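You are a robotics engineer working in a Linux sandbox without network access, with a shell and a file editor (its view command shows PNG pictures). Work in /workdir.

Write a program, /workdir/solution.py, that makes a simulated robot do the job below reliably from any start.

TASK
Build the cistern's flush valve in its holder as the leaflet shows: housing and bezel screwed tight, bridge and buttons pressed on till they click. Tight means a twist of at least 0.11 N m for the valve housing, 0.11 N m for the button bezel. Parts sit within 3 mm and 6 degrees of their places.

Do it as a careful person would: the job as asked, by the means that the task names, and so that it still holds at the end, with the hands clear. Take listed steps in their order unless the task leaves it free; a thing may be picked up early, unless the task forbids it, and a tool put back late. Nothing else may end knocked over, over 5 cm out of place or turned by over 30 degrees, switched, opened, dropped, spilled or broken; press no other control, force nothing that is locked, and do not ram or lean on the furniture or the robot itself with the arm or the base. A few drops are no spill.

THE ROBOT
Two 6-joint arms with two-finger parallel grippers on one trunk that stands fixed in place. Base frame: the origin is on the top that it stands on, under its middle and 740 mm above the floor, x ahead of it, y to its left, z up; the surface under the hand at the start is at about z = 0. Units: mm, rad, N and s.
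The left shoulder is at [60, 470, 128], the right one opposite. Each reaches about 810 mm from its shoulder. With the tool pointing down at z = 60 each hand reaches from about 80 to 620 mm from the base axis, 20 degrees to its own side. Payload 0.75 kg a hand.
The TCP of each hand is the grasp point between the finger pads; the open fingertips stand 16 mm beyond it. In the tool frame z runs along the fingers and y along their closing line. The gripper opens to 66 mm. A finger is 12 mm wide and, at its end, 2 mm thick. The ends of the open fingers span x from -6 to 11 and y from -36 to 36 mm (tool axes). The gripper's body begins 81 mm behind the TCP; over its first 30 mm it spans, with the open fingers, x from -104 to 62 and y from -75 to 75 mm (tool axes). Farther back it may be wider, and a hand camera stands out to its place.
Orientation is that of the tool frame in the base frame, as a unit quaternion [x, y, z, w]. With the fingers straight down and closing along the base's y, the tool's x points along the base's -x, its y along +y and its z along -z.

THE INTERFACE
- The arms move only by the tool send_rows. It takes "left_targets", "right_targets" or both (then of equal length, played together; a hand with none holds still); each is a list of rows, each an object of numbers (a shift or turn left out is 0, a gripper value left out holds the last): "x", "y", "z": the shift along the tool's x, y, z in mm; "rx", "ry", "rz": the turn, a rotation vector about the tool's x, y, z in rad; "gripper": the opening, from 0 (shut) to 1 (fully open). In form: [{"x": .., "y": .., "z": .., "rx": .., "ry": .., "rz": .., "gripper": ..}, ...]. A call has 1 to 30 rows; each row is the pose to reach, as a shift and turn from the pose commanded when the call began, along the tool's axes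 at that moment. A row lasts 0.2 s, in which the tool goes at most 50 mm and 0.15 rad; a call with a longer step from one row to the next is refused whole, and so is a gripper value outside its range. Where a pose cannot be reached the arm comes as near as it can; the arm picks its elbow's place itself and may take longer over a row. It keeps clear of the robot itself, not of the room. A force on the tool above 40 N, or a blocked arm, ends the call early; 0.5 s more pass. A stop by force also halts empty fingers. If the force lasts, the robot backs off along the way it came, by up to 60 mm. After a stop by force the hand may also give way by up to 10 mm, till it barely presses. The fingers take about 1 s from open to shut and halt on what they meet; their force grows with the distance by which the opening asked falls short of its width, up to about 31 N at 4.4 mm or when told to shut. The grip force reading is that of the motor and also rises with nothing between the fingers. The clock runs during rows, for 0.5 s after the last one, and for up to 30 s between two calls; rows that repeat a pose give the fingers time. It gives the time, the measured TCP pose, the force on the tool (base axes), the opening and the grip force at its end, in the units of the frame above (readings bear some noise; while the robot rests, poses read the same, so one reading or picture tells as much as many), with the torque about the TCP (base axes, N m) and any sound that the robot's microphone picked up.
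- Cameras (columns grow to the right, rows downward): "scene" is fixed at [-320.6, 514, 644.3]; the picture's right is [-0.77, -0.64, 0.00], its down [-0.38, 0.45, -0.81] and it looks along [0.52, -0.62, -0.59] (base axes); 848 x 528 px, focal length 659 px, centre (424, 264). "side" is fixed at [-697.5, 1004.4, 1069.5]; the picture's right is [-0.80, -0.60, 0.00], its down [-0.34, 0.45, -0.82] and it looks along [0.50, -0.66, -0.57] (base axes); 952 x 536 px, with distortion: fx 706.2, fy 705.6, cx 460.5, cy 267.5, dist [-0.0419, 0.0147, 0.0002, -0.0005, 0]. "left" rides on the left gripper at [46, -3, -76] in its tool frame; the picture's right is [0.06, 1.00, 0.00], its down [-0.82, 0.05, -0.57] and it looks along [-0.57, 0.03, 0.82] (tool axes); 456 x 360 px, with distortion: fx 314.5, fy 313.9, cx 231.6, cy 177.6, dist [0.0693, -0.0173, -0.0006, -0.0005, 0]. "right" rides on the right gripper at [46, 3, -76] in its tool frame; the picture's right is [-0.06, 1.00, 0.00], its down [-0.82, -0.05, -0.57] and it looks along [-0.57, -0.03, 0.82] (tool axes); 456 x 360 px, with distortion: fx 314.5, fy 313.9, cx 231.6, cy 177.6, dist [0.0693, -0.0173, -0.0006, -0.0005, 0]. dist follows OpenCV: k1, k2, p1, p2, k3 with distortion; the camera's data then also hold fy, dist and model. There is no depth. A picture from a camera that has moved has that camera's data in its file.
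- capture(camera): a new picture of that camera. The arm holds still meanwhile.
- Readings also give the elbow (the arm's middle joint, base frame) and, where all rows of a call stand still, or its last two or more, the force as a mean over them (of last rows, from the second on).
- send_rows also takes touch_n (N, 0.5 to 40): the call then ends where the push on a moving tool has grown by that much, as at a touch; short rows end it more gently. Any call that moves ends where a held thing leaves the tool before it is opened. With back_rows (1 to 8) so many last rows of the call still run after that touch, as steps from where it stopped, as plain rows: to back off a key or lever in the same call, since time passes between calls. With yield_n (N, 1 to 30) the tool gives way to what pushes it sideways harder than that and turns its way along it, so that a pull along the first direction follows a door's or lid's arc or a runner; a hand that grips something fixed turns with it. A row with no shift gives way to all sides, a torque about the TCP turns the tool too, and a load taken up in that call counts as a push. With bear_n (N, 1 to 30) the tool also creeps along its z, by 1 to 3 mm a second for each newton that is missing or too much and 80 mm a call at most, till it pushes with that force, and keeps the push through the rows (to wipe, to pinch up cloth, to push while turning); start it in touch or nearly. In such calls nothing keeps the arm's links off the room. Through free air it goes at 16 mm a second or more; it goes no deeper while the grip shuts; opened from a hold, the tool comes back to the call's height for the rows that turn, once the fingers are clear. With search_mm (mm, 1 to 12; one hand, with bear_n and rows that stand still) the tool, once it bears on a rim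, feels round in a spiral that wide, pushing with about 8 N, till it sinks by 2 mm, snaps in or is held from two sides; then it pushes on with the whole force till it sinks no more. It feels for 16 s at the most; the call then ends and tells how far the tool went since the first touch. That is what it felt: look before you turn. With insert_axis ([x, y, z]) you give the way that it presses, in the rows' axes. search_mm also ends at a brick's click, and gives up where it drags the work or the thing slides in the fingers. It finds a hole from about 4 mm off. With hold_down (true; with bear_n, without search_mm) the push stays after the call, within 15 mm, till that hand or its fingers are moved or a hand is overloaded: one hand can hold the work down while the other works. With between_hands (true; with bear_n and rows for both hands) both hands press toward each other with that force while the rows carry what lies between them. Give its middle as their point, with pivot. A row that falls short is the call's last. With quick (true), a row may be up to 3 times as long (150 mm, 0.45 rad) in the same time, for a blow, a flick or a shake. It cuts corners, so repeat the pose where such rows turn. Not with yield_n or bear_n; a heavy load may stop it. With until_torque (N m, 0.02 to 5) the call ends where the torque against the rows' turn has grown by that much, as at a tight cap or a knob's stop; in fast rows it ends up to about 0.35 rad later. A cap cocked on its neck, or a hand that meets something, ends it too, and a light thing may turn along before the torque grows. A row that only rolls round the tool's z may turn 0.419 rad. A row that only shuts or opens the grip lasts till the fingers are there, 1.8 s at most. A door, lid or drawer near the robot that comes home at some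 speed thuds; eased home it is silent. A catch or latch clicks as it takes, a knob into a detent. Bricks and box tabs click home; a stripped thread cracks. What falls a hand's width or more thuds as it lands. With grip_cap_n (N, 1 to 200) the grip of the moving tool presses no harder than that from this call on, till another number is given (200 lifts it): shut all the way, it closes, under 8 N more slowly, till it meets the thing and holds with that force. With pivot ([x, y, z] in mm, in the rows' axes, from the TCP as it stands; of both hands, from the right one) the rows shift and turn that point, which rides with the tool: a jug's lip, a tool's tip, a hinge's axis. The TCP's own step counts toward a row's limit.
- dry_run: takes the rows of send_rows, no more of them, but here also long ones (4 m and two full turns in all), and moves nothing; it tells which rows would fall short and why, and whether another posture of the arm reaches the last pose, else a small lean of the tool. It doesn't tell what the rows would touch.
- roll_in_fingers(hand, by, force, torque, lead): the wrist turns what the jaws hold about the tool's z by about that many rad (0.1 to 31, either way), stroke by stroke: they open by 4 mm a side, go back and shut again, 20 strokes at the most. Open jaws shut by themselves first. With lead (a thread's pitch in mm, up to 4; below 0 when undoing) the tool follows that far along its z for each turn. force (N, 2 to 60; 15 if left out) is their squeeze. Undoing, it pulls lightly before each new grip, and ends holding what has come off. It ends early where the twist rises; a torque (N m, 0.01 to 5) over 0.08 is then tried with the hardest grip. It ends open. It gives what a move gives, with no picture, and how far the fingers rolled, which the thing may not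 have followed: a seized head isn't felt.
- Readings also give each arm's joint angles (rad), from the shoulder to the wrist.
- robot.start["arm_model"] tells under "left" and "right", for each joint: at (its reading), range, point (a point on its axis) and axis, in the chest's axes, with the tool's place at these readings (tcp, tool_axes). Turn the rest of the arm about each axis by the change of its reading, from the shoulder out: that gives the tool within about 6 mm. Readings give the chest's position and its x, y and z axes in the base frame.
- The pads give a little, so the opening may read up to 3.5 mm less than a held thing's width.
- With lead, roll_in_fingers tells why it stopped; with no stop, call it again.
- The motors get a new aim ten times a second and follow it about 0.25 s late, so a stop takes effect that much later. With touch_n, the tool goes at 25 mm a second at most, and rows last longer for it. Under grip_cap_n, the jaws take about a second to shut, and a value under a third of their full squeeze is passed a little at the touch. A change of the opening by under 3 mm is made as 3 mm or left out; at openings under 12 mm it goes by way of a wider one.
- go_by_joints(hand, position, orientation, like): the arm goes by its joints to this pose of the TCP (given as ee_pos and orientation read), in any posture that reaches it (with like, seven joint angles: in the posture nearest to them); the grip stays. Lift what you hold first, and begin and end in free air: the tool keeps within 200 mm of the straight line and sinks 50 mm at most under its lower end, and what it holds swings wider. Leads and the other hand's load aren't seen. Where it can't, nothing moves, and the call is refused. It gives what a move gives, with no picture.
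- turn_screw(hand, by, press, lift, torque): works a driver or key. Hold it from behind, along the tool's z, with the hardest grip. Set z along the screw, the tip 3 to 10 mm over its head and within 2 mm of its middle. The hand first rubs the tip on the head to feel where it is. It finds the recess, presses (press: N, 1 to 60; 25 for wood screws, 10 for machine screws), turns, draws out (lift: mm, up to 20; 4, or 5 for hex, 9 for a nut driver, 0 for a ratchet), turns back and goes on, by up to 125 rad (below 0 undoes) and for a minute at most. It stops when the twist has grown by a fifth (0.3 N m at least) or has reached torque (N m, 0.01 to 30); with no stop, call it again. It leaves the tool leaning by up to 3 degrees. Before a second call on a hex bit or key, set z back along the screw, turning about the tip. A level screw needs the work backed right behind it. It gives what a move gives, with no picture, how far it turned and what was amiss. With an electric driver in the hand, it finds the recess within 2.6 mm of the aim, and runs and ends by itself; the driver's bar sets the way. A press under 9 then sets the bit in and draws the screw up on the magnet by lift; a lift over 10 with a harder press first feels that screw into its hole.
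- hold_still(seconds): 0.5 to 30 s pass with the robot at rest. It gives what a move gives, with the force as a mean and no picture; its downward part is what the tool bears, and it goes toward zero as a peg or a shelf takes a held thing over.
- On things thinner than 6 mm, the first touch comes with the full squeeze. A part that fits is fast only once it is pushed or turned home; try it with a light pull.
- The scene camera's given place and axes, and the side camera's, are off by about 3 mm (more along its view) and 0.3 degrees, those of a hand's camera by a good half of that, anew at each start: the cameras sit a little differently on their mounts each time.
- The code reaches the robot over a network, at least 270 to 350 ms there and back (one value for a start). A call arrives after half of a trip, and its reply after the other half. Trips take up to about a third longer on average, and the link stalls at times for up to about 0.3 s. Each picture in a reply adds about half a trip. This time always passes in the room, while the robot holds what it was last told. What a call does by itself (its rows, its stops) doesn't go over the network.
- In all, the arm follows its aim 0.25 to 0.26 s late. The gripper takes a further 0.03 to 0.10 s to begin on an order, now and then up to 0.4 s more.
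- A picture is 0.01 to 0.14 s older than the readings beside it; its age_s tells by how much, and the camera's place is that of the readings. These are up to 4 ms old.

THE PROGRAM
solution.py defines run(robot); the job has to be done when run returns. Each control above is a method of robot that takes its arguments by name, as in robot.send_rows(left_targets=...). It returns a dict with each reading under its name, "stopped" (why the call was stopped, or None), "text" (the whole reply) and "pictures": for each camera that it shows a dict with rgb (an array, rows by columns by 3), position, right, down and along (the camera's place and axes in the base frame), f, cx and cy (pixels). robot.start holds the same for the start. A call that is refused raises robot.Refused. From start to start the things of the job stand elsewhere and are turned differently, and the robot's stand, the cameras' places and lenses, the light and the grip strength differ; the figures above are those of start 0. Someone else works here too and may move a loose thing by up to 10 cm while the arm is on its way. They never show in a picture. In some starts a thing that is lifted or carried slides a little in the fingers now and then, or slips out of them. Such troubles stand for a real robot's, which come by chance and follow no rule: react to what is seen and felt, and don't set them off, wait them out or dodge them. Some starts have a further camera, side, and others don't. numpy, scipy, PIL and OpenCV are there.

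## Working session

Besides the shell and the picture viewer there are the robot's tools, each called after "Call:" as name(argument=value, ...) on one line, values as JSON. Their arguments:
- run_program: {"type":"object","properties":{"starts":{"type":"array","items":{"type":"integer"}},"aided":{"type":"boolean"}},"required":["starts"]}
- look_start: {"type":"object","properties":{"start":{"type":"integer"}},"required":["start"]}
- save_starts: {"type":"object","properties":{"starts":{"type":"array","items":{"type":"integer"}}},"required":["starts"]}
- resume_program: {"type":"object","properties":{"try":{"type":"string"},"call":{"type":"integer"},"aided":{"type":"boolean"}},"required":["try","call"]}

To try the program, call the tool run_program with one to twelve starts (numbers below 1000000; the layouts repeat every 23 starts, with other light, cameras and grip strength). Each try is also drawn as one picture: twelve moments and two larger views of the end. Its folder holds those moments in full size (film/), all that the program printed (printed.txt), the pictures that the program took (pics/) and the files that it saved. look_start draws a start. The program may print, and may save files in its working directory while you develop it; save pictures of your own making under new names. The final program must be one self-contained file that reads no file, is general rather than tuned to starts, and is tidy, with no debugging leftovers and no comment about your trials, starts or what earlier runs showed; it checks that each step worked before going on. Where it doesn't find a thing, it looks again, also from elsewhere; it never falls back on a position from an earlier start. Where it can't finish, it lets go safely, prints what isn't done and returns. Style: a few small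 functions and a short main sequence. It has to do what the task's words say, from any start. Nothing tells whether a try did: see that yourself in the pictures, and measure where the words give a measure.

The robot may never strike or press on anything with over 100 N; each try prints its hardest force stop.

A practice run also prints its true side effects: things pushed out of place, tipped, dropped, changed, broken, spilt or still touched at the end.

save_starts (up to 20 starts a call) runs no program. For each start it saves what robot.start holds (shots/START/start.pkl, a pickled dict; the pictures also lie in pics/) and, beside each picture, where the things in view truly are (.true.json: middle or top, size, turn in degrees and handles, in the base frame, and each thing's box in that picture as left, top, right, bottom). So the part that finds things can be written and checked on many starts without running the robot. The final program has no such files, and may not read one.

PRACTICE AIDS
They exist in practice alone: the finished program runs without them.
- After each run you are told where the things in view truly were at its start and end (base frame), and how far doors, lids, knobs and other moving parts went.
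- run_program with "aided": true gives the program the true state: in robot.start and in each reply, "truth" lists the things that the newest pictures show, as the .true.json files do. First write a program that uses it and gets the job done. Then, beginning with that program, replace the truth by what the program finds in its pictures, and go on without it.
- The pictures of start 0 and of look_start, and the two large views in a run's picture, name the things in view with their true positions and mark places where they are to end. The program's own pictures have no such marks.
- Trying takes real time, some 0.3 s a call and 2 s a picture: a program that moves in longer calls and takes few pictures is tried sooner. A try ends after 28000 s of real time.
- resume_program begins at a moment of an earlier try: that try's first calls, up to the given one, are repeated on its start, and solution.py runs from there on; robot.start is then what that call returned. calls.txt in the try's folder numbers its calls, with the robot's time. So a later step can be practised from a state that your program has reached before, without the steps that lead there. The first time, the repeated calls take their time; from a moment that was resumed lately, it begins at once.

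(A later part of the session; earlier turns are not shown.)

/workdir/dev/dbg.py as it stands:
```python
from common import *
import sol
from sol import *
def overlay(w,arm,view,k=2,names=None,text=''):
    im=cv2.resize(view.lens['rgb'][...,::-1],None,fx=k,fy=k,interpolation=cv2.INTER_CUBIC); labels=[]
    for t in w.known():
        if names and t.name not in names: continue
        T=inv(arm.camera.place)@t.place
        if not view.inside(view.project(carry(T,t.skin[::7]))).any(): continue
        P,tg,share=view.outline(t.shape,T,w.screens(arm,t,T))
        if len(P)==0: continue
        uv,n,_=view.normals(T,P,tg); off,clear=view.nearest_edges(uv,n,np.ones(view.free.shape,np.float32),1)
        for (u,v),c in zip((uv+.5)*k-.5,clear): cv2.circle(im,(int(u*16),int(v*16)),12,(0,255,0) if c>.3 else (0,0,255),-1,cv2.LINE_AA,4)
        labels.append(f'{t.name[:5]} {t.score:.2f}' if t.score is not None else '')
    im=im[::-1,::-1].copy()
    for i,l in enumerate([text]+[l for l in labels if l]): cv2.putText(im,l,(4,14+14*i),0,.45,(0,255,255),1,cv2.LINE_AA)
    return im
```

View /workdir/runs/046_start226/film.png

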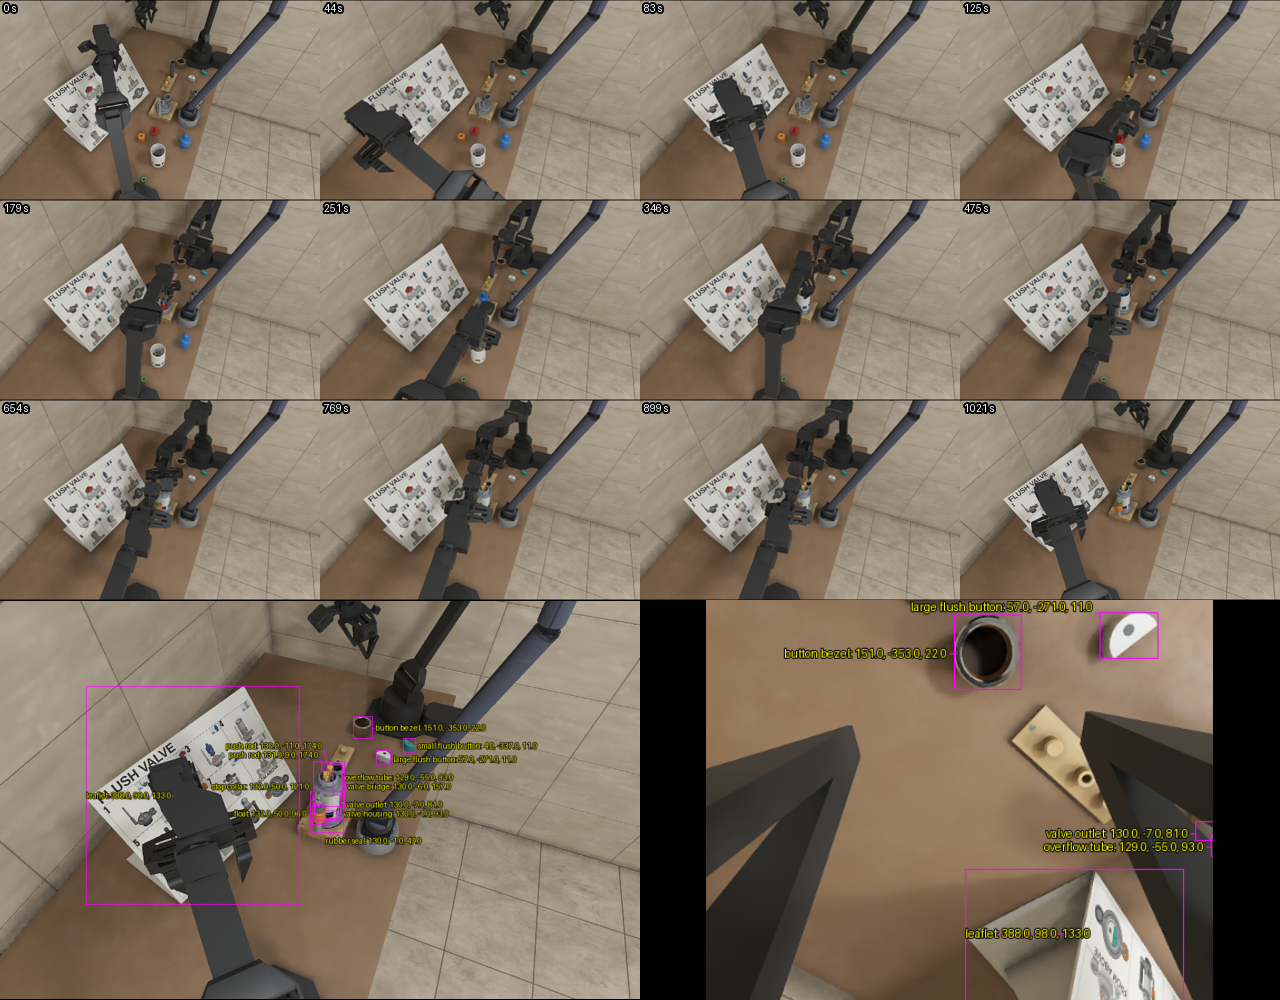

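```bash
cd /workdir; ls runs/046_start226; ls runs/046_start226/pics | wc -l; tail -150 runs/046_start226/calls.txt | cut -c1-150; cat dev/wrap.py
```

```text
calls.txt
film
film.png
pics
printed.txt
solution.py
368
537 825.7 s send_rows
538 826.0 s capture
539 828.1 s send_rows
540 830.3 s send_rows
541 830.6 s capture
542 831.2 s capture
543 832.7 s send_rows
544 833.0 s capture
545 833.6 s capture
546 835.5 s send_rows
547 835.7 s capture
548 836.4 s capture
549 838.1 s send_rows
550 839.5 s send_rows
551 840.9 s send_rows
552 842.3 s send_rows
553 843.7 s send_rows
554 845.1 s send_rows
555 846.5 s send_rows
556 848.0 s send_rows
557 850.0 s send_rows
558 850.3 s capture
559 851.1 s capture
560 852.8 s send_rows
561 854.2 s send_rows
562 856.0 s send_rows
563 857.4 s send_rows
564 859.0 s send_rows
565 860.8 s send_rows
566 862.8 s send_rows
567 864.0 s send_rows
568 864.3 s capture
569 866.5 s send_rows
570 867.8 s send_rows
571 869.2 s send_rows
572 869.5 s capture
573 871.3 s send_rows
574 872.6 s send_rows
575 872.9 s capture
576 875.1 s send_rows
577 877.3 s send_rows
578 877.5 s capture
579 878.2 s capture
580 879.7 s send_rows
581 880.0 s capture
582 880.6 s capture
583 881.3 s capture
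584 882.0 s capture
585 883.8 s send_rows
586 885.3 s send_rows
587 886.6 s send_rows
588 888.0 s send_rows
589 889.4 s send_rows
590 890.8 s send_rows
591 892.2 s send_rows
592 893.6 s send_rows
593 895.0 s send_rows
594 896.5 s send_rows
595 898.5 s send_rows
596 898.8 s capture
597 899.5 s capture
598 901.3 s send_rows
599 902.7 s send_rows
600 904.5 s send_rows
601 905.9 s send_rows
602 907.4 s send_rows
603 908.9 s send_rows
604 910.8 s send_rows
605 912.9 s send_rows
606 914.1 s send_rows
607 914.3 s capture
608 916.5 s send_rows
609 917.9 s send_rows
610 919.2 s send_rows
611 919.5 s capture
612 921.5 s send_rows
613 922.8 s send_rows
614 923.1 s capture
615 925.2 s send_rows
616 927.4 s send_rows
617 927.7 s capture
618 928.3 s capture
619 929.9 s send_rows
620 930.2 s capture
621 930.8 s capture
622 932.7 s send_rows
623 934.0 s send_rows
624 934.3 s capture
625 935.0 s capture
626 936.8 s send_rows
627 938.2 s send_rows
628 939.6 s send_rows
629 941.0 s send_rows
630 942.4 s send_rows
631 943.7 s send_rows
632 945.1 s send_rows
633 946.5 s send_rows
634 948.1 s send_rows
635 950.1 s send_rows
636 950.4 s capture
637 951.1 s capture
638 952.9 s send_rows
639 954.3 s send_rows
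640 956.1 s send_rows
641 957.5 s send_rows
642 958.9 s send_rows
643 960.4 s send_rows
644 962.2 s send_rows
645 964.3 s send_rows
646 965.5 s send_rows
647 965.8 s capture
648 968.0 s send_rows
649 969.4 s send_rows
650 970.7 s send_rows
651 971.0 s capture
652 972.8 s send_rows
653 974.1 s send_rows
654 975.5 s send_rows
655 975.8 s capture
656 977.9 s send_rows
657 980.1 s send_rows
658 980.4 s capture
659 981.0 s capture
660 982.6 s send_rows
661 982.9 s capture
662 983.5 s capture
663 985.4 s send_rows
664 985.7 s capture
665 986.3 s capture
666 988.1 s send_rows
667 989.5 s send_rows
668 990.9 s send_rows
669 992.3 s send_rows
670 993.6 s send_rows
671 995.0 s send_rows
672 996.4 s send_rows
673 997.8 s send_rows
674 999.2 s send_rows
675 1000.8 s send_rows
676 1002.9 s send_rows
677 1003.1 s capture
678 1003.9 s capture
679 1005.6 s send_rows
680 1007.0 s send_rows
681 1008.8 s send_rows
682 1010.2 s send_rows
683 1011.8 s send_rows
684 1013.5 s send_rows
685 1016.5 s send_rows
686 1020.9 s send_rows
"""development wrapper: logs calls, looks and truth"""
import sys,os,time,traceback,pickle
import sol
from sol import *
from dbg import overlay
np.set_printoptions(precision=1,suppress=True,linewidth=200)
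S=type('S',(),dict(n=0,truth={},world=None,time=0,looks=[],moves=[]))
def f(v,p=1): return '['+' '.join(f'{x:.{p}f}' for x in np.ravel(v))+']'
def tw(T): return twist(T)/[1,1,1,DEG,DEG,DEG]
def lean(T): return np.r_[T[:3,3],T[0,2]/DEG,T[1,2]/DEG,np.arctan2(T[1,0],T[0,0])/DEG]
class Spy:
    def __init__(s,r): s.r=r; s.start=r.start; s.Refused=r.Refused
    def __getattr__(s,name):
        def call(**kw):
            r=getattr(s.r,name)(**kw); S.n+=1; S.time=r.get('time_s',S.time)
            if r.get('truth') and name=='capture':
                rods=[t for t in r['truth'] if t['name']=='push rod']
                S.truth.update({t['name']:t for t in r['truth']}); S.fresh=r['truth']
            extra={k:v for k,v in r.items() if k not in s.start and v!='' and not any(x in k for x in ('allow','mean force','truth','so far','stopped'))}
            if name!='capture': extra.update({'txt':l for l in r['text'].split('\n') if not l.startswith(('left','right','time_s','chest','heard','stopped','stops so far','hardest'))})
            if name=='dry_run': S.dry=getattr(S,'dry',0)+1
            elif extra or r.get('stopped'): print('   !',S.n,name,extra,r.get('stopped'))
            return r
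        return call
def true_of(name):
    key='push rod' if 'rod' in name else name.split()[0]; o=S.truth.get('valve outlet'); out=''
    for t in getattr(S,'fresh',[]):
        if key in t['name'] and o:
            O=pose(*o['centre'][:2],0,rz=o['yaw']*DEG)@pose(-5.6)
            out+=f" true{f(carry(inv(O),t['centre'])[:2],0)} z{f(t['foot_top_z'],0)} tilt {t['tilt']} yaw {(t['yaw']-o['yaw']+180)%360-180:.0f}"
    return out
def save(w,name):
    r=w.robot
    for o in (w,*w.arms): o.robot=None
    pickle.dump((w,S.n,S.truth),open(f'state_{S.n}.pkl','wb'))
    for o in (w,*w.arms): o.robot=r
def restore(robot,run,n):
    w,S.n,S.truth=pickle.load(open(f'/workdir/runs/{run}/state_{n}.pkl','rb')); S.world=w
    for o in (w,*w.arms): o.robot=robot
    for a in w.arms: a.sliding=np.zeros(6); a.push=0; a.clicked=False; a.halts=0; a.aside=np.zeros(2); a.read(a.reply); a.cast=getattr(a,'cast',np.zeros(2))
    for t in w.things.values(): t.shape=SHAPES[t.name]; t.least_score=FOUND.get(t.name,.38); t.shunned=[]; t.fallen=getattr(t,'fallen',False); t.best_score=getattr(t,'best_score',.6)
    return w
def patch():
    look0=World.look
    def look(w,arm,*a,**k):
        before={n:t.state for n,t in w.things.items()}; S.world=w
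        v=look0(w,arm,*a,**k); t=w.things.get(getattr(S,'part',None)); msg=''
        if t and t.state!='lost' and w.things['outlet'].state!='lost':
            msg=f"{t.name} {t.state} "+(f"{t.score:.2f}" if t.score is not None else '-')+f" {f(lean(inv(w.things['outlet'].place)@t.place))}"+(f" grip{f(tw(t.hold@t.T)[:5])}" if t.state=='held' else '')+true_of(t.name)
        low=' '.join(f'{n[:5]}:{x.score:.2f}'+(f'/{x.surprise:.0f}!' if getattr(x,'surprise',0)>4 else '') for n,x in w.things.items() if x.score is not None and (x.score<sol.KEPT or getattr(x,'surprise',0)>4) and x is not t)
        ch=' '.join(f'{n}->{x.state}' for n,x in w.things.items() if x.state!=before[n])
        print(' look',S.n,arm.side[0],msg,'| low' if low else '',low,ch)
        cv2.imwrite(f'ov/{S.n:04d}.jpg',overlay(w,arm,v,text=f'{S.n} {arm.side}'),[cv2.IMWRITE_JPEG_QUALITY,92]); return v
    World.look=look
    rematch0=World.rematch
    def rematch(w,view,arm,t,poor):
        r=rematch0(w,view,arm,t,poor)
        if r is not poor: print('  HEAL',S.n,arm.side[0],t.name,round(poor.score,2),round(r.score,2),f(tw(inv(poor.T)@r.T)))
        return r
    World.rematch=rematch
    send0=Arm.send
    def send(arm,changes,width=None,**k):
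        q0,t0=arm.joints.read.copy(),arm.torque.copy()
        try: send0(arm,changes,width,**k)
        finally:
            S.moves.append((S.n,arm.side,q0,t0,changes[-1],arm.joints.read.copy(),arm.torque.copy(),getattr(arm,'want',None),S.stack[-1] if S.stack else '')); arm.want=None
            w=S.world; rel=''
            if w and arm.load: rel='part'+f(lean(inv(w.things['outlet'].place)@arm.load.place))
            elif w and getattr(S,'part',None): rel='tip'+f(carry(inv(w.things[S.part].place)@arm.tool.place,[2.5,0,16]))
            print('    mv',S.n,arm.side[0],len(changes),rel,'F',f(np.r_[arm.aside,arm.push],0),f'M{arm.torque[5]:.2f}','w',arm.width,k if k else '')
    Arm.send=send
    follow0=Arm.follow
    def follow(arm,path,**k):
        arm.want=path[-1] if len(path)<=30 else None; return follow0(arm,path,**k)
    Arm.follow=follow; S.stack=[]
    def traced(name):
        g=getattr(sol,name)
        def h(*a,**k):
            st=[x for x in a if isinstance(x,Step)]
            if st: S.part=st[0].name
            if name in ('fit','screw','press'): save(a[0],f'{name}_{S.part.split()[0]}')
            print(' '*len(S.stack)+'>',name,S.part if st else '',f'#{S.n} t={S.time:.0f}'); S.stack.append(name)
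            try:
                r=g(*a,**k)
                if name=='plan': print('   chosen',None if r[0].spot is None else lean(r[0].spot),[x.side if isinstance(x,Arm) else (round(float(np.arccos(min(1,-x[2,2]))/DEG)),round(float(np.arctan2(-x[0,1],x[1,1])/DEG))) for x in r[1:]],*([r[0].width,r[0].middle,r[0].skew,r[0].shift] if r[0].spot is not None else []))
                return r
            except Trouble as e: print('   TROUBLE in',name,e); raise
            finally: S.stack.pop()
        setattr(sol,name,h)
    for n in 'fit survey watch travel plan lower creep steady grasp take bring let_go screw press find drag check recover put_down'.split():
        if hasattr(sol,n): traced(n)
    sol.NOTE=lambda *a: print('  NOTE',*[f(x,2) if isinstance(x,(float,np.ndarray)) else x for x in a])
def main(robot,body):
    real=sys.stdout; sys.stdout=open('log.txt','w',buffering=1); os.makedirs('ov',exist_ok=True); patch(); t0=time.time(); pickle.dump(robot.start,open('start.pkl','wb'))
    try: body(Spy(robot))
    except Exception: traceback.print_exc(file=sys.stdout)
    pickle.dump(S.moves,open('moves.pkl','wb')); print('real time',round(time.time()-t0),'cpu',round(time.process_time())); sys.stdout=real
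```

```bash
cd /workdir/dev; cat src/e_world.py src/b_view.py
```

```text
# ---------------------------------------------------------------- looking

FIXTURES = np.array([ring(50, 0, 45), ring(42, 45, 105)]
                    + [ring(26, z, z + 30, x=22 - .33 * z) for z in range(105, 560, 30)]
                    + [ring(*size, x=60, y=y) for y in (-470, 470) for size in ((105, 0, 12), (58, 12, 160))]
                    + [box(-130, 0, y - 55, y + 55, 0, 65) for y in (-470, 470)])
RACKED = 'tube', 'first rod', 'second rod'
RACK_SOCKET = np.array([ring(8, -8, 15, 5.5)])
FOUND = {'housing': .52, 'tube': .53, 'bezel': .45, 'large button': .56}
SURE, KEPT, MISSED = .5, .33, .26
DRIFT = np.diag(np.repeat([.01 * DEG, .04 * DEG], 3) ** 2)
Match = collections.namedtuple('Match', 'score T information plausible in_full_view')


class Thing(Link):
    """A part or the holder. It is 'lost', 'loose', 'held' or 'set', and fast once screwed or clicked on."""

    def __init__(self, belief, name):
        super().__init__(belief, pose(), np.zeros((6, 6)))
        self.name, self.shape, self.skin = name, SHAPES[name], skin(SHAPES[name])
        self.round = not self.shape[:, X].any()
        self.middle, self.size = self.skin.mean(0), norm(self.skin - self.skin.mean(0)).max()
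        self.state, self.score, self.best_score, self.sightings = 'lost', None, 0, 0
        self.searches, self.least_score, self.fast, self.fallen = 0, FOUND.get(name, .38), False, False
        self.hold, self.width, self.play, self.shunned = None, 0, None, []

    def spread(self, beside, height, lean, turn, place=None):
        """A covariance of its pose from millimetres and degrees; a round thing's turn counts only where it lies."""
        place = self.place if place is None else place
        if upright(place):
            return spread(beside, beside, height, lean, lean, .1 if self.round else turn)
        level = adjoint(pose(*self.middle, *-twist(place)[3:]))
        return level @ spread(beside, beside, height, lean + 2, lean + 2, turn) @ level.T

    def leeway(self):
        """A covariance of how far it may have moved unnoticed."""
        if self.state == 'held':
            return 16 * self.play
        return self.spread(3, 5, 2, 8) if self.parent else self.spread(3.5, .3, .2, 2)

    def doubtful(self):
        if self.round:
            return self.state == 'loose' and self.sightings < 2
        return self.state == 'loose' and (self.sightings < 3 or self.best_score < SURE)

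    def squashes(self):
        """The ways in which it may be deformed: the fingers can press the rubber seal oval."""
        if self.name != 'seal' or self.state != 'held':
            return [pose()]
        across = np.r_[self.T[1, :3], 0]
        return [pose() - share * np.outer(across, across) for share in np.arange(0, .22, .03)]

    def attitudes(self):
        """The ways in which it may stand on the table or in the rack, or lie after a fall."""
        turns = [pose(rz=turn * DEG) for turn in range(0, 360, 15)]
        ways = [pose(z=8 * (self.name in RACKED)) @ turn for turn in turns[:1 if self.round else None]]
        for side in [pose(ry=np.pi / 2), pose(ry=-np.pi / 2)][:1 if self.round else None] * self.fallen:
            ways += [pose(z=-carry(side, self.skin)[:, 2].min()) @ turn @ side for turn in turns]
        return ways


class World:
    """The arms and the things, kept up to date from pictures."""

    def __init__(self, robot):
        self.robot, self.belief = robot, Belief()
        self.arms = [Arm(robot, self.belief, side) for side in ('left', 'right')]
        self.things = {name: Thing(self.belief, name) for name in SHAPES}
        self.probe = Link(self.belief, pose(), SHAKE)
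        self.fixed = skin(FIXTURES, 12)

    def other(self, arm):
        return self.arms[arm is self.arms[0]]

    def known(self):
        return [thing for thing in self.things.values() if thing.state != 'lost']

    def picture(self, arm):
        picture = self.robot.capture(camera=arm.side)['pictures'][arm.side]
        arm.joints.read = angles(inv(arm.shoulder) @ camera_pose(picture) @ inv(arm.mount))
        arm.joints.loosen(DRIFT)
        return View(picture, arm.cast)

    def gauge_camera(self, arm):
        """Finds the camera's colour cast from the table, and its place on the hand from the open fingers."""
        view, share = self.picture(arm), np.linspace(.1, .9, 15)[:, None]
        arm.cast += np.median(view.image[:90, :, 1:], axis=(0, 1)) - TABLE_COLOUR
        sides = [pair for side in (-1, 1) for pair in itertools.pairwise(finger_corners(arm.width, side))]
        points = np.vstack([a + share * (b - a) for a, b in sides])
        tangents = np.repeat([b - a for a, b in sides], len(share), axis=0)
        T, doubt, _ = self.belief.between(arm.camera, arm.tool)
        dark = np.uint8(view.image[..., 0] < np.median(view.image[:90, :, 0]) - .4)
        likely = blur(cv2.morphologyEx(dark, cv2.MORPH_GRADIENT, np.ones((5, 5))), 1)
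        start = view.slide(T, points, tangents, likely, 25)[1]
        score, fitted, information = view.fit(lambda _: (points, tangents, 1), start, T, doubt, likely, 8)
        if score > KEPT:
            self.belief.update(arm.camera, arm.tool, fitted, information)

    def look(self, arm, wanted=None):
        """Takes a picture, follows the known things in it and seeks the lost ones."""
        view = self.picture(arm)
        view.mask_fingers(inv(arm.camera.T), arm.width)
        for thing in sorted(self.known(), key=lambda thing: -min(thing.sightings, 2)):
            self.follow(view, arm, thing, thing is wanted and norm((arm.tool.place - thing.place)[:2, 3]) < 60)
        for thing in self.things.values():
            if (thing.state == 'lost' or thing.doubtful()) and thing.name != 'holder':
                self.seek(view, arm, thing)
        holder, outlet = self.things['holder'], self.things['outlet']
        if holder.state == 'lost' and outlet.state != 'lost':
            holder.put(outlet.T, spread(1, 1, .3, .3, .3, 1.5) + self.belief.doubt[outlet.states, outlet.states] * 4)
            holder.state = 'loose'
            self.follow(view, arm, holder)
        return view

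    def sees(self, thing, arms):
        """Looks with these hands; False where the thing should be in view and is not."""
        scores = []
        for arm in arms:
            self.look(arm, thing)
            scores += [thing.score] * (thing.score is not None)
        return max(scores, default=1) > KEPT

    def screens(self, arm, thing, T):
        """What may stand between the camera and a thing at T, in the camera's frame."""
        camera, other, middle = inv(arm.camera.place), self.other(arm), carry(T, thing.middle)
        found = [(FIXTURES, camera), (hand_shape(other.width), camera @ other.tool.place)]
        if thing.name.endswith('rod') and not thing.parent:
            found.append((RACK_SOCKET, T))
        for each in self.known():
            place = camera @ each.place
            beside = norm(np.cross(carry(place, each.middle), middle / norm(middle)))
            if each is not thing and beside < thing.size + each.size:
                found.append((each.shape, place))
        return found

    def match(self, view, arm, thing):
        """Fits a thing about where it is expected; None where too little of it is in view."""
        expected, doubt, _ = self.belief.between(arm.camera, thing)
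        if not view.inside(view.project(carry(expected, thing.skin[::7]))).any() or norm(expected[:3, 3]) > 600:
            return None
        outline = functools.partial(view.outline, thing.shape, others=self.screens(arm, thing, expected))
        points, tangents, share = outline(expected)
        if len(points) < 15 or share < .25:
            return None
        likely = view.likely(thing.name)
        J = view.normals(expected, points, tangents)[2]
        sigma = np.sqrt(((J @ doubt) * J).sum(1).max() + 1)
        if sigma > 6 and share < .6:
            return None
        fits, count = [], 0 if thing.round else int(np.sqrt(doubt[5, 5]) / 2.5 / DEG)
        for squash in thing.squashes():
            start, squashed = expected, functools.partial(outline, squash=squash)
            if sigma > 2.5:
                points, tangents, _ = squashed(expected)
                start = top(view.slide(expected @ pose(rz=7 * k * DEG), points, tangents, likely, int(2.5 * sigma))
                            for k in range(-count, count + 1))[1]
            fits.append(view.fit(squashed, start, expected, doubt, likely, min(sigma, 3)))
        change = twist(inv(expected) @ top(fits)[1])
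        plausible = change @ np.linalg.solve(doubt, change) < 6 ** 2
        return Match(*top(fits), plausible, in_full_view=share > .6 and norm(expected[:3, 3]) < 450)

    def rematch(self, view, arm, thing, poor):
        """Tries whether a thing fits much better if it and the arm are farther off than was thought."""
        doubt = self.belief.doubt.copy()
        thing.loosen(thing.leeway())
        arm.joints.loosen(100 * DRIFT)
        if (wider := self.match(view, arm, thing)) and wider.score > max(poor.score * poor.plausible, KEPT) + .12:
            return wider
        self.belief.doubt = doubt
        return poor

    def follow(self, view, arm, thing, at_hand=False):
        """Updates a known thing from the picture; a loose one that is plainly not there is lost."""
        match = self.match(view, arm, thing)
        if match and (at_hand or match.score < SURE and not thing.parent):
            match = self.rematch(view, arm, thing, match)
        thing.score = match.score if match else None
        if match and match.score > KEPT and match.plausible:
            self.belief.update(arm.camera, thing, match.T, match.information)
            thing.sightings, thing.best_score = thing.sightings + 1, max(thing.best_score, match.score)
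        elif match and match.score < MISSED and match.in_full_view and thing.state == 'loose':
            thing.state = 'lost'

    def seeds(self, view, arm, thing):
        """Lines of sight to patches of the thing's colour and size that lie on the open table."""
        camera, table = arm.camera.place, (abs(view.hue - 60) < 20) & (view.chroma > .11)
        size = np.median(norm(thing.skin - thing.middle)) * view.lens['f'] / camera[2, 3] / 1.2
        patches = cv2.erode(view.free, np.ones((5, 5))) * view.colour(thing.name)
        patches = patches * np.maximum(view.edge_maps.max(0), thing.name in HUES)
        for each in self.known():
            seen = carry(inv(camera) @ each.place, each.skin[::3])
            alike = HUES.get(each.name) == HUES.get(thing.name) and each.name not in ('holder', thing.name)
            if alike and seen[:, 2].min() > 20:
                cv2.fillConvexPoly(patches, cv2.convexHull(np.int32(view.project(seen))), 0)
        response = blur(patches, .6 * size) - .7 * blur(patches, 1.5 * size)
        response *= blur(table | (view.free == 0), 1.5 * size)
        for _ in range(6):
            _, height, _, seed = cv2.minMaxLoc(response)
            cv2.circle(response, seed, int(1.5 * size), 0, -1)
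            if height > .03:
                yield np.r_[np.subtract(seed, [view.lens['cx'], view.lens['cy']]), view.lens['f']], int(size)

    def rest(self, arm, thing, attitude, sight):
        """The thing's place on a line of sight, or None where it cannot stand."""
        camera, middle = arm.camera.place, carry(attitude, thing.middle)
        ray = camera[:3, :3] @ sight
        x, y, _ = spot = camera[:3, 3] + ray * (middle[2] - camera[2, 3]) / min(ray[2], -1e-6)
        others = [carry(each.T, each.middle) for each in self.known()
                  if not each.parent and each.name not in (thing.name, 'holder')]
        free = distance(FIXTURES, spot[None]) > 0 and all(norm((other - spot)[:2]) >= 25 for other in others)
        if free and -95 < x < 450 and abs(y) < 560 and norm(spot - camera[:3, 3]) < 520:
            return pose(*spot - middle) @ attitude
        return None

    def guesses(self, view, arm, thing):
        """Places where the thing's outline roughly matches the picture, with their scores."""
        camera, likely = inv(arm.camera.place), view.likely(thing.name)
        for (sight, reach), attitude in itertools.product(self.seeds(view, arm, thing), thing.attitudes()):
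            if (place := self.rest(arm, thing, attitude, sight)) is not None:
                points, tangents, share = view.outline(thing.shape, camera @ place)
                if share > .7:
                    score, slid = view.slide(camera @ place, points, tangents, likely, reach)
                    if (place := self.rest(arm, thing, attitude, carry(slid, thing.middle))) is not None:
                        yield score, place

    def adopt(self, view, arm, thing, places, least_score):
        """Moves a thing to the one of these places that fits the picture best, if it fits well enough."""
        likely, vague = view.likely(thing.name), functools.partial(thing.spread, 40, .3, .2, 15)
        fits = []
        for place in places:
            self.probe.put(place, vague(place))
            T, doubt, _ = self.belief.between(arm.camera, self.probe)
            outline = functools.partial(view.outline, thing.shape, others=self.screens(arm, thing, T))
            if outline(T)[2] > .55:
                fits.append((*view.fit(outline, T, T, doubt, likely, 2.5), place))
        if fits and top(fits)[0] > least_score:
            thing.score, fitted, information, place = top(fits)
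            thing.put(place, vague(place))
            self.belief.update(arm.camera, thing, fitted, information)
            thing.state, thing.best_score, thing.sightings = 'loose', thing.score, 1
            if thing.name == 'outlet':
                self.things['holder'].state = 'lost'

    def seek(self, view, arm, thing):
        """Looks for a thing anywhere in the picture; the nearly round ones are then tried in every turn."""
        guesses = sorted(self.guesses(view, arm, thing), key=lambda guess: -guess[0])
        rival = 0 if thing.state == 'lost' else thing.best_score + .02
        self.adopt(view, arm, thing, [place for _, place in guesses[:4]], max(thing.least_score, rival))
        if thing.name in ('outlet', 'bridge') and thing.state == 'loose' and thing.score:
            turned = [thing.place @ pose(rz=turn * DEG) for turn in range(6, 360, 6)]
            self.adopt(view, arm, thing, turned, max(thing.least_score, thing.score + .04))
# ---------------------------------------------------------------- pictures

def camera_pose(picture):
    u, _, v = np.linalg.svd(np.c_[picture['right'], picture['down'], picture['along']])
    return pose(*picture['position'], *Rotation.from_matrix(u @ v).as_rotvec())


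def blur(image, sigma):
    return cv2.GaussianBlur(image.astype(np.float32), (0, 0), sigma)


def sample(image, pixels):
    pixels = pixels.astype(np.float32)
    return cv2.remap(image, pixels[..., 0], pixels[..., 1], cv2.INTER_LINEAR, borderMode=cv2.BORDER_REPLICATE)


class View:
    """A hand camera's picture as brightness and two colour differences, on a log scale."""

    def __init__(self, picture, cast=(0, 0)):
        self.lens = picture
        opponents = np.float32([[.33, .33, .33], [1, -1, 0], [.5, .5, -1]])
        self.image = blur(np.log(np.asarray(picture['rgb']) + 20.), .6) @ opponents.T - np.float32([0, *cast])
        self.free = np.ones(self.image.shape[:2], np.uint8)
        self.chroma, self.hue = cv2.cartToPolar(*cv2.split(blur(self.image, 1))[1:], angleInDegrees=True)
        dx, dy = cv2.Sobel(self.image, -1, 1, 0) / 8, cv2.Sobel(self.image, -1, 0, 1) / 8
        slopes = np.array([norm(dx * np.cos(a) + dy * np.sin(a)) for a in np.arange(8) * np.pi / 8])
        slopes = np.maximum(slopes - 1.5 * np.roll(slopes, 4, axis=0), 0)
        self.edge_maps = np.array([blur(s / (s + .03), 1.3) for s in slopes])

    def project(self, points):
        c = self.lens
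        x, y = (points[:, :2] / np.maximum(points[:, 2:], 1)).T
        k1, k2, p1, p2, _ = c.get('dist', [0] * 5)
        r = np.minimum(x * x + y * y, 1.5)
        scale = 1 + k1 * r + k2 * r * r + 2 * p1 * y + 2 * p2 * x
        return np.c_[c['cx'] + c['f'] * (x * scale + p2 * r), c['cy'] + c.get('fy', c['f']) * (y * scale + p1 * r)] - .5

    def inside(self, pixels):
        """Which pixels lie in the picture and beside the fingers."""
        within = (pixels > 2).all(1) & (pixels < np.array(self.free.shape[::-1]) - 3).all(1)
        u, v = (pixels * within[:, None]).astype(int).T
        return within & (self.free[v, u] > 0)

    def mask_fingers(self, tool, width):
        for side in (-1, 1):
            a, b, c, d = self.project(carry(tool, finger_corners(width, side)))
            far = c + 4 * (d - c)
            corners = np.int32([[a, b, c, far, [far[0], a[1]]]])
            cv2.fillPoly(self.free, corners, 0)
            cv2.polylines(self.free, corners, True, 0, 7)

    def colour(self, name):
        """Where the picture has a colour that this thing may have."""
        low, high, least = HUES.get(name, (49, 73, 0))
        fits = (low < self.hue) & (self.hue < high) & (self.chroma > least)
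        if name == 'large button':
            fits = (self.chroma < .23) & (self.image[..., 0] > np.median(self.image[self.free > 0, 0]) - .4)
        elif name not in HUES:
            fits = (self.chroma < .2 + .2 * fits) | (name == 'holder')
        return np.uint8(fits) & self.free

    def likely(self, name):
        """Where an edge of this thing may lie."""
        near, far = (cv2.dilate(self.colour(name), np.ones((k, k))) for k in ((7, 31) if name in HUES else (3, 9)))
        return blur(.65 * near + .35 * far, 1)

    def outline(self, shape, T, others=(), squash=pose()):
        """The visible edge points of a shape at T, their tangents, and the share that is in view."""
        eye = inv(T @ squash)[:3, 3]
        points, tangents = edges(shape, eye, np.clip(3 * norm(eye) / self.lens['f'], 1.2, 3))
        facing = ~hidden(shape, points, eye, -.3)
        points, tangents = carry(squash, points), carry(squash, tangents)
        seen = carry(T, points)
        keep = facing & (seen[:, 2] > 20) & self.inside(self.project(seen))
        for other, place in others:
            keep[keep] = ~hidden(other, carry(inv(place), seen[keep]), inv(place)[:3, 3], 1)
        return points[keep], tangents[keep], keep.sum() / max(facing.sum(), 1)

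    def normals(self, T, points, tangents):
        """The edge points' pixels, their normals, and how they move along these with the pose."""
        pixels = self.project(carry(T, points))
        slope = np.stack([self.project(carry(T, points + step)) - pixels for step in np.eye(3) / 100], 2) * 100
        normals = np.einsum('nij,nj->ni', slope, tangents)[:, ::-1] * [1, -1]
        normals /= norm(normals)[:, None] + 1e-9
        shift = np.einsum('ni,nij->nj', normals, slope)
        return pixels, normals, np.c_[shift, np.cross(points, shift)]

    def slide(self, T, points, tangents, likely, reach):
        """Turns the line of sight to the best match within so many pixels; gives its score too."""
        pixels, normals, _ = self.normals(T, points, tangents)
        kinds = np.round(np.arctan2(normals[:, 1], normals[:, 0]) * 8 / np.pi).astype(int) % 8
        size = (2 * reach + 1,) * 2
        votes = sum(cv2.getRectSubPix(self.edge_maps[k], size, tuple(p)) * cv2.getRectSubPix(likely, size, tuple(p))
                    for k, p in zip(kinds, pixels))
        _, best, _, found = cv2.minMaxLoc(votes)
        here = np.r_[pixels.mean(0) - [self.lens['cx'], self.lens['cy']], self.lens['f']]
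        there = here + [found[0] - reach, found[1] - reach, 0]
        return best / (len(points) + 10), pose(0, 0, 0, *np.cross(here / norm(here), there / norm(there))) @ T

    def nearest_edges(self, pixels, normals, likely, sigma):
        """How far along its normal each point's edge lies in the picture, and how clear it is."""
        steps = np.arange(-.5, 2 * np.ceil(2.5 * sigma + 1) + .6, .5) - np.ceil(2.5 * sigma + 1)
        lines = pixels[:, None] + steps[:, None] * normals[:, None]
        left, middle, right = (sample(self.image, lines + k * normals[:, None, ::-1] * [1, -1]) for k in (-1.2, 0, 1.2))
        profile, askew = (left + middle + right) / 3, norm(left - right)[:, 2:-2]
        slope = norm(profile[:, 2:] - profile[:, :-2]) + 1e-6
        a, b, c = slope[:, :-2], slope[:, 1:-1], slope[:, 2:]
        peak = (b > a) & (b >= c)
        offsets = steps[2:-2] + peak * .25 * (a - c) / np.minimum(a - 2 * b + c, -1e-6)
        weights = peak * b * b / (b * b + askew ** 2 + .03 ** 2) * (b / b.max(1, keepdims=True)) ** .3
        weights = weights * np.exp(-.5 * (offsets / sigma) ** 2) * sample(likely, lines[:, 2:-2])
        return (weights * offsets).sum(1) / (weights.sum(1) + 1e-9), weights.max(1)

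    def fit(self, outline, T, expected, doubt, likely, sigma):
        """Fits an outline from T on; gives a score, the pose and the information that it adds."""
        prior = inv(doubt)
        for turn, sigma in enumerate(np.r_[np.geomspace(sigma, .8, 8), .8]):
            if turn % 5 == 0:
                points, tangents, _ = outline(T)
            if len(points) < 8:
                return 0, T, 0 * prior
            pixels, normals, J = self.normals(T, points, tangents)
            offsets, clear = self.nearest_edges(pixels, normals, likely, sigma)
            weighted = J.T * clear / (clear + .25) / (2 * sigma) ** 2
            T = T @ pose(*np.linalg.solve(weighted @ J + prior, weighted @ offsets - prior @ twist(inv(expected) @ T)))
        return clear.mean(), T, weighted @ J
```

```bash
cd /workdir; ls runs/046_start226/pics | tail -40; cat runs/046_start226/pics/$(ls runs/046_start226/pics | grep json | tail -1)
```

```text
668_right.json
668_right.png
671_right.json
671_right.png
672_right.json
672_right.png
674_right.json
674_right.png
675_left.json
675_left.png
678_right.json
678_right.png
679_left.json
679_left.png
691_left.json
691_left.png
692_right.json
692_right.png
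702_right.json
702_right.png
706_right.json
706_right.png
710_right.json
710_right.png
713_right.json
713_right.png
714_right.json
714_right.png
716_right.json
716_right.png
717_left.json
717_left.png
719_right.json
719_right.png
720_left.json
720_left.png
733_left.json
733_left.png
734_right.json
734_right.png
{"position": [130.0, -58.7, 316.7], "right": [-0.9999, -0.0037, -0.0152], "down": [-0.0117, 0.8165, 0.5772], "along": [0.0103, 0.5772, -0.8165], "f": 314.5, "cx": 231.6, "cy": 177.6, "fy": 313.9, "dist": [0.0693, -0.0173, -0.0006, -0.0005, 0], "model": "radial", "age_s": 0.021}
```

```bash
cd /workdir; python -c "
import cv2,numpy as np
d='runs/046_start226/pics/'
n=['702_right','706_right','716_right','717_left','719_right','720_left','733_left','734_right']
im=[cv2.imread(d+x+'.png') for x in n]
for i,x in zip(im,n): cv2.putText(i,x,(5,15),0,.5,(0,255,255),1)
cv2.imwrite('dev/m.png',np.vstack([np.hstack(im[:4]),np.hstack(im[4:])]))
"; cat dev/full.sh dev/res.sh dev/part.sh dev/seg.sh dev/ev.sh
```

```text
#!/bin/sh
cat > /workdir/solution.py <<F
import sys; sys.path.insert(0,'/workdir/dev')
import wrap, sol
def run(robot):
    wrap.main(robot, sol.run)
F
#!/bin/sh
# res.sh run n first last [python lines]
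cat > /workdir/solution.py <<F
import sys; sys.path.insert(0,'/workdir/dev')
import wrap, sol
from sol import *
def body(robot):
    w=wrap.restore(robot,'$1',$2)
    $5
    all(sol.attempt(w,st) for st in STEPS[$3:$4])
    wrap.save(w,'end')
def run(robot):
    wrap.main(robot, body)
F
#!/bin/sh
# part.sh n : only the first n steps
cat > /workdir/solution.py <<F
import sys; sys.path.insert(0,'/workdir/dev')
import wrap, sol
from sol import *
del sol.STEPS[$1:]
$2
def run(robot):
    wrap.main(robot, sol.run)
F
#!/bin/sh
# seg.sh run from to : log between call numbers
awk -v a=$2 -v b=$3 '{ if ($1=="mv"||$1=="look"||$1=="!") n=$2; if (n>=a && n<=b) print }' /workdir/runs/$1/log.txt | grep -v -E '> (creep|steady|travel|watch|plan|find|grasp|survey)|TROUBLE|hardest at .. N.} None' | sed -E 's/ +/ /g; s/\{.grip_cap_n.: 200\}//; s/ (small|large) button / /; s/^ mv ([0-9]+) (.) [0-9]+ (part)?/\1\2 /; s/ w ([0-9]+)\.[0-9]/ w\1/; s/-0 /0 /g;s/ look / L/' | cut -c1-170
#!/bin/sh
grep -E '> (fit|drag|let_go|grasp|press|survey)|^Fitting|chosen|look|HEAL|Error|File|real time|stopped in|NOTE' /workdir/runs/$1/log.txt | sed -E 's/ +/ /g; s/(small|large) button //; s/grip\[[^]]*\]//; s/ t=[0-9]+//' | grep -v -E '^ look [0-9]+ . *$' | cut -c1-${2:-140}
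```

View /workdir/dev/m.png

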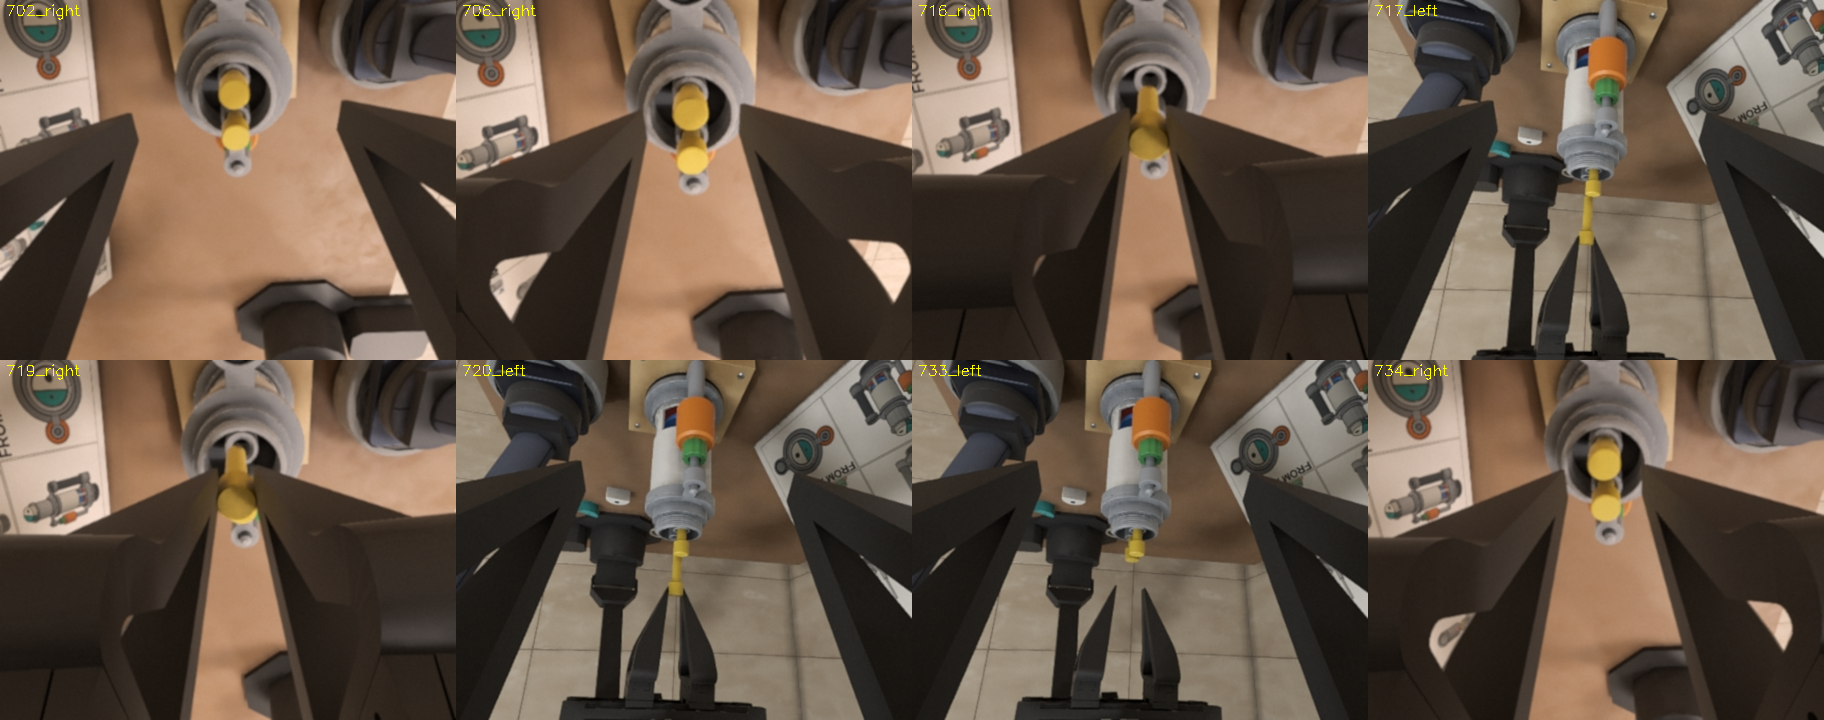

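```bash
cd /workdir/dev; grep -h -E "rod set" ../runs/040_*/log.txt | sed -E 's/ +/ /g' | cut -c1-170 | head -50; sh full.sh
```

```text
 look 421 l first rod set 0.55 [-10.0 0.0 152.1 -0.2 -0.3 -0.0] true[150 47] z[8 52] tilt 0 yaw 3 true[-9 0] z[152 196] tilt 0 yaw 13 
 look 422 r first rod set 0.62 [-9.5 0.1 151.9 0.2 0.3 -0.0] true[150 47] z[8 52] tilt 0 yaw 3 true[-9 0] z[152 196] tilt 0 yaw 13 
 look 453 l second rod set 0.49 [10.0 -0.1 152.0 -0.1 -0.2 -0.0] true[11 -1] z[152 196] tilt 0 yaw 13 true[-9 0] z[152 196] tilt 0 yaw 13 
 look 454 r second rod set 0.59 [10.2 -0.2 152.1 0.0 -0.5 0.0] true[11 -1] z[152 196] tilt 0 yaw 13 true[-9 0] z[152 196] tilt 0 yaw 13 
 look 409 l first rod set 0.54 [-10.0 -0.2 152.3 -0.3 -0.3 -0.0] true[-9 0] z[152 196] tilt 0 yaw 15 true[189 50] z[8 52] tilt 0 yaw 3 
 look 410 r first rod set 0.62 [-9.4 -0.0 152.2 -0.2 -0.2 -0.0] true[-9 0] z[152 196] tilt 0 yaw 15 true[189 50] z[8 52] tilt 0 yaw 3 
 look 440 l second rod set 0.44 [10.0 0.1 152.1 -0.1 -0.0 -0.0] true[-9 0] z[152 196] tilt 0 yaw 15 true[11 0] z[152 196] tilt 0 yaw 30 
 look 441 r second rod set 0.55 [10.3 -0.0 152.3 -0.0 -0.3 0.0] true[-9 0] z[152 196] tilt 0 yaw 15 true[11 0] z[152 196] tilt 0 yaw 30 
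 look 463 l first rod set 0.54 [-10.0 -0.0 151.9 -0.1 -0.1 -0.0] true[148 48] z[8 52] tilt 0 yaw 3 true[-10 0] z[152 196] tilt 0 yaw 16 
 look 464 r first rod set 0.62 [-10.0 -0.0 152.0 -0.2 -0.0 -0.0] true[148 48] z[8 52] tilt 0 yaw 3 true[-10 0] z[152 196] tilt 0 yaw 16 
 look 493 l second rod set 0.42 [10.0 0.2 151.9 -0.2 0.1 0.0] true[10 0] z[152 196] tilt 0 yaw 16 true[-10 0] z[152 196] tilt 0 yaw 16 
 look 494 r second rod set 0.62 [10.1 0.1 152.0 -0.1 -0.3 0.0] true[10 0] z[152 196] tilt 0 yaw 16 true[-10 0] z[152 196] tilt 0 yaw 16 
 look 444 l first rod set 0.54 [-10.0 -0.2 152.1 -0.2 -0.5 -0.0] true[-9 -1] z[152 196] tilt 0 yaw -1 true[190 46] z[8 52] tilt 0 yaw 2 
 look 445 r first rod set 0.66 [-10.0 -0.2 152.2 -0.2 -0.2 -0.0] true[-9 -1] z[152 196] tilt 0 yaw -1 true[190 46] z[8 52] tilt 0 yaw 2 
 look 473 l second rod set 0.46 [9.9 0.3 152.0 -0.1 0.3 0.0] true[-9 -1] z[152 196] tilt 0 yaw -1 true[11 0] z[152 196] tilt 0 yaw 30 
 look 474 r second rod set 0.58 [9.9 0.2 152.3 -0.3 0.1 0.0] true[-9 -1] z[152 196] tilt 0 yaw -1 true[11 0] z[152 196] tilt 0 yaw 30 
 look 471 l first rod set 0.54 [-9.8 0.3 153.0 -0.1 0.2 0.0] true[150 46] z[8 52] tilt 0 yaw 2 true[-9 0] z[152 196] tilt 0 yaw 0 
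 look 472 r first rod set 0.45 [-9.9 0.1 152.2 -0.3 0.2 0.0] true[150 46] z[8 52] tilt 0 yaw 2 true[-9 0] z[152 196] tilt 0 yaw 0 
 look 508 l second rod set 0.58 [10.5 0.0 154.8 0.4 -0.1 0.0] true[10 0] z[152 196] tilt 0 yaw 14 true[-10 0] z[152 196] tilt 0 yaw 0 
 look 509 r second rod set 0.43 [10.2 0.0 152.7 -0.2 -0.1 -0.0] true[10 0] z[152 196] tilt 0 yaw 14 true[-10 0] z[152 196] tilt 0 yaw 0 
 look 419 l first rod set 0.60 [-9.9 -0.1 152.3 -0.2 -0.3 -0.0] true[-9 0] z[152 196] tilt 0 yaw 13 true[189 50] z[8 52] tilt 0 yaw 3 
 look 420 r first rod set 0.49 [-9.8 0.0 152.4 -0.3 -0.4 -0.0] true[-9 0] z[152 196] tilt 0 yaw 13 true[189 50] z[8 52] tilt 0 yaw 3 
 look 453 l second rod set 0.41 [10.0 0.2 152.2 -0.2 0.1 0.0] true[-9 0] z[152 196] tilt 0 yaw 13 true[11 1] z[152 196] tilt 0 yaw 14 
 look 454 r second rod set 0.59 [11.1 -0.4 156.5 -0.4 0.6 0.0] true[-9 0] z[152 196] tilt 0 yaw 13 true[11 1] z[152 196] tilt 0 yaw 14 
 look 420 l first rod set 0.55 [-9.9 -0.2 152.1 -0.2 -0.3 -0.0] true[150 47] z[8 52] tilt 0 yaw 3 true[-10 0] z[152 196] tilt 0 yaw 14 
 look 421 r first rod set 0.61 [-9.8 -0.1 152.1 -0.1 -0.2 -0.0] true[150 47] z[8 52] tilt 0 yaw 3 true[-10 0] z[152 196] tilt 0 yaw 14 
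 look 450 l second rod set 0.45 [9.9 0.3 152.0 -0.2 0.3 0.0] true[10 0] z[152 196] tilt 0 yaw 14 true[-10 0] z[152 196] tilt 0 yaw 14 
 look 451 r second rod set 0.58 [10.1 0.2 152.2 0.0 0.1 -0.0] true[10 0] z[152 196] tilt 0 yaw 14 true[-10 0] z[152 196] tilt 0 yaw 14 
 look 558 l first rod set 0.47 [-9.6 0.2 153.2 -0.0 -0.2 0.0] true[-9 0] z[152 196] tilt 0 yaw 30 true[189 46] z[8 52] tilt 0 yaw 2 
 look 559 r first rod set 0.42 [-9.7 0.1 152.2 -0.3 -0.2 -0.0] true[-9 0] z[152 196] tilt 0 yaw 30 true[189 46] z[8 52] tilt 0 yaw 2 
 look 594 l second rod set 0.55 [10.3 -0.0 154.9 -0.0 -0.2 -0.0] true[-9 0] z[152 196] tilt 0 yaw 30 true[10 0] z[152 196] tilt 0 yaw -14 
 look 595 r second rod set 0.42 [10.0 -0.1 152.7 -0.5 -0.2 -0.0] true[-9 0] z[152 196] tilt 0 yaw 30 true[10 0] z[152 196] tilt 0 yaw -14 
```

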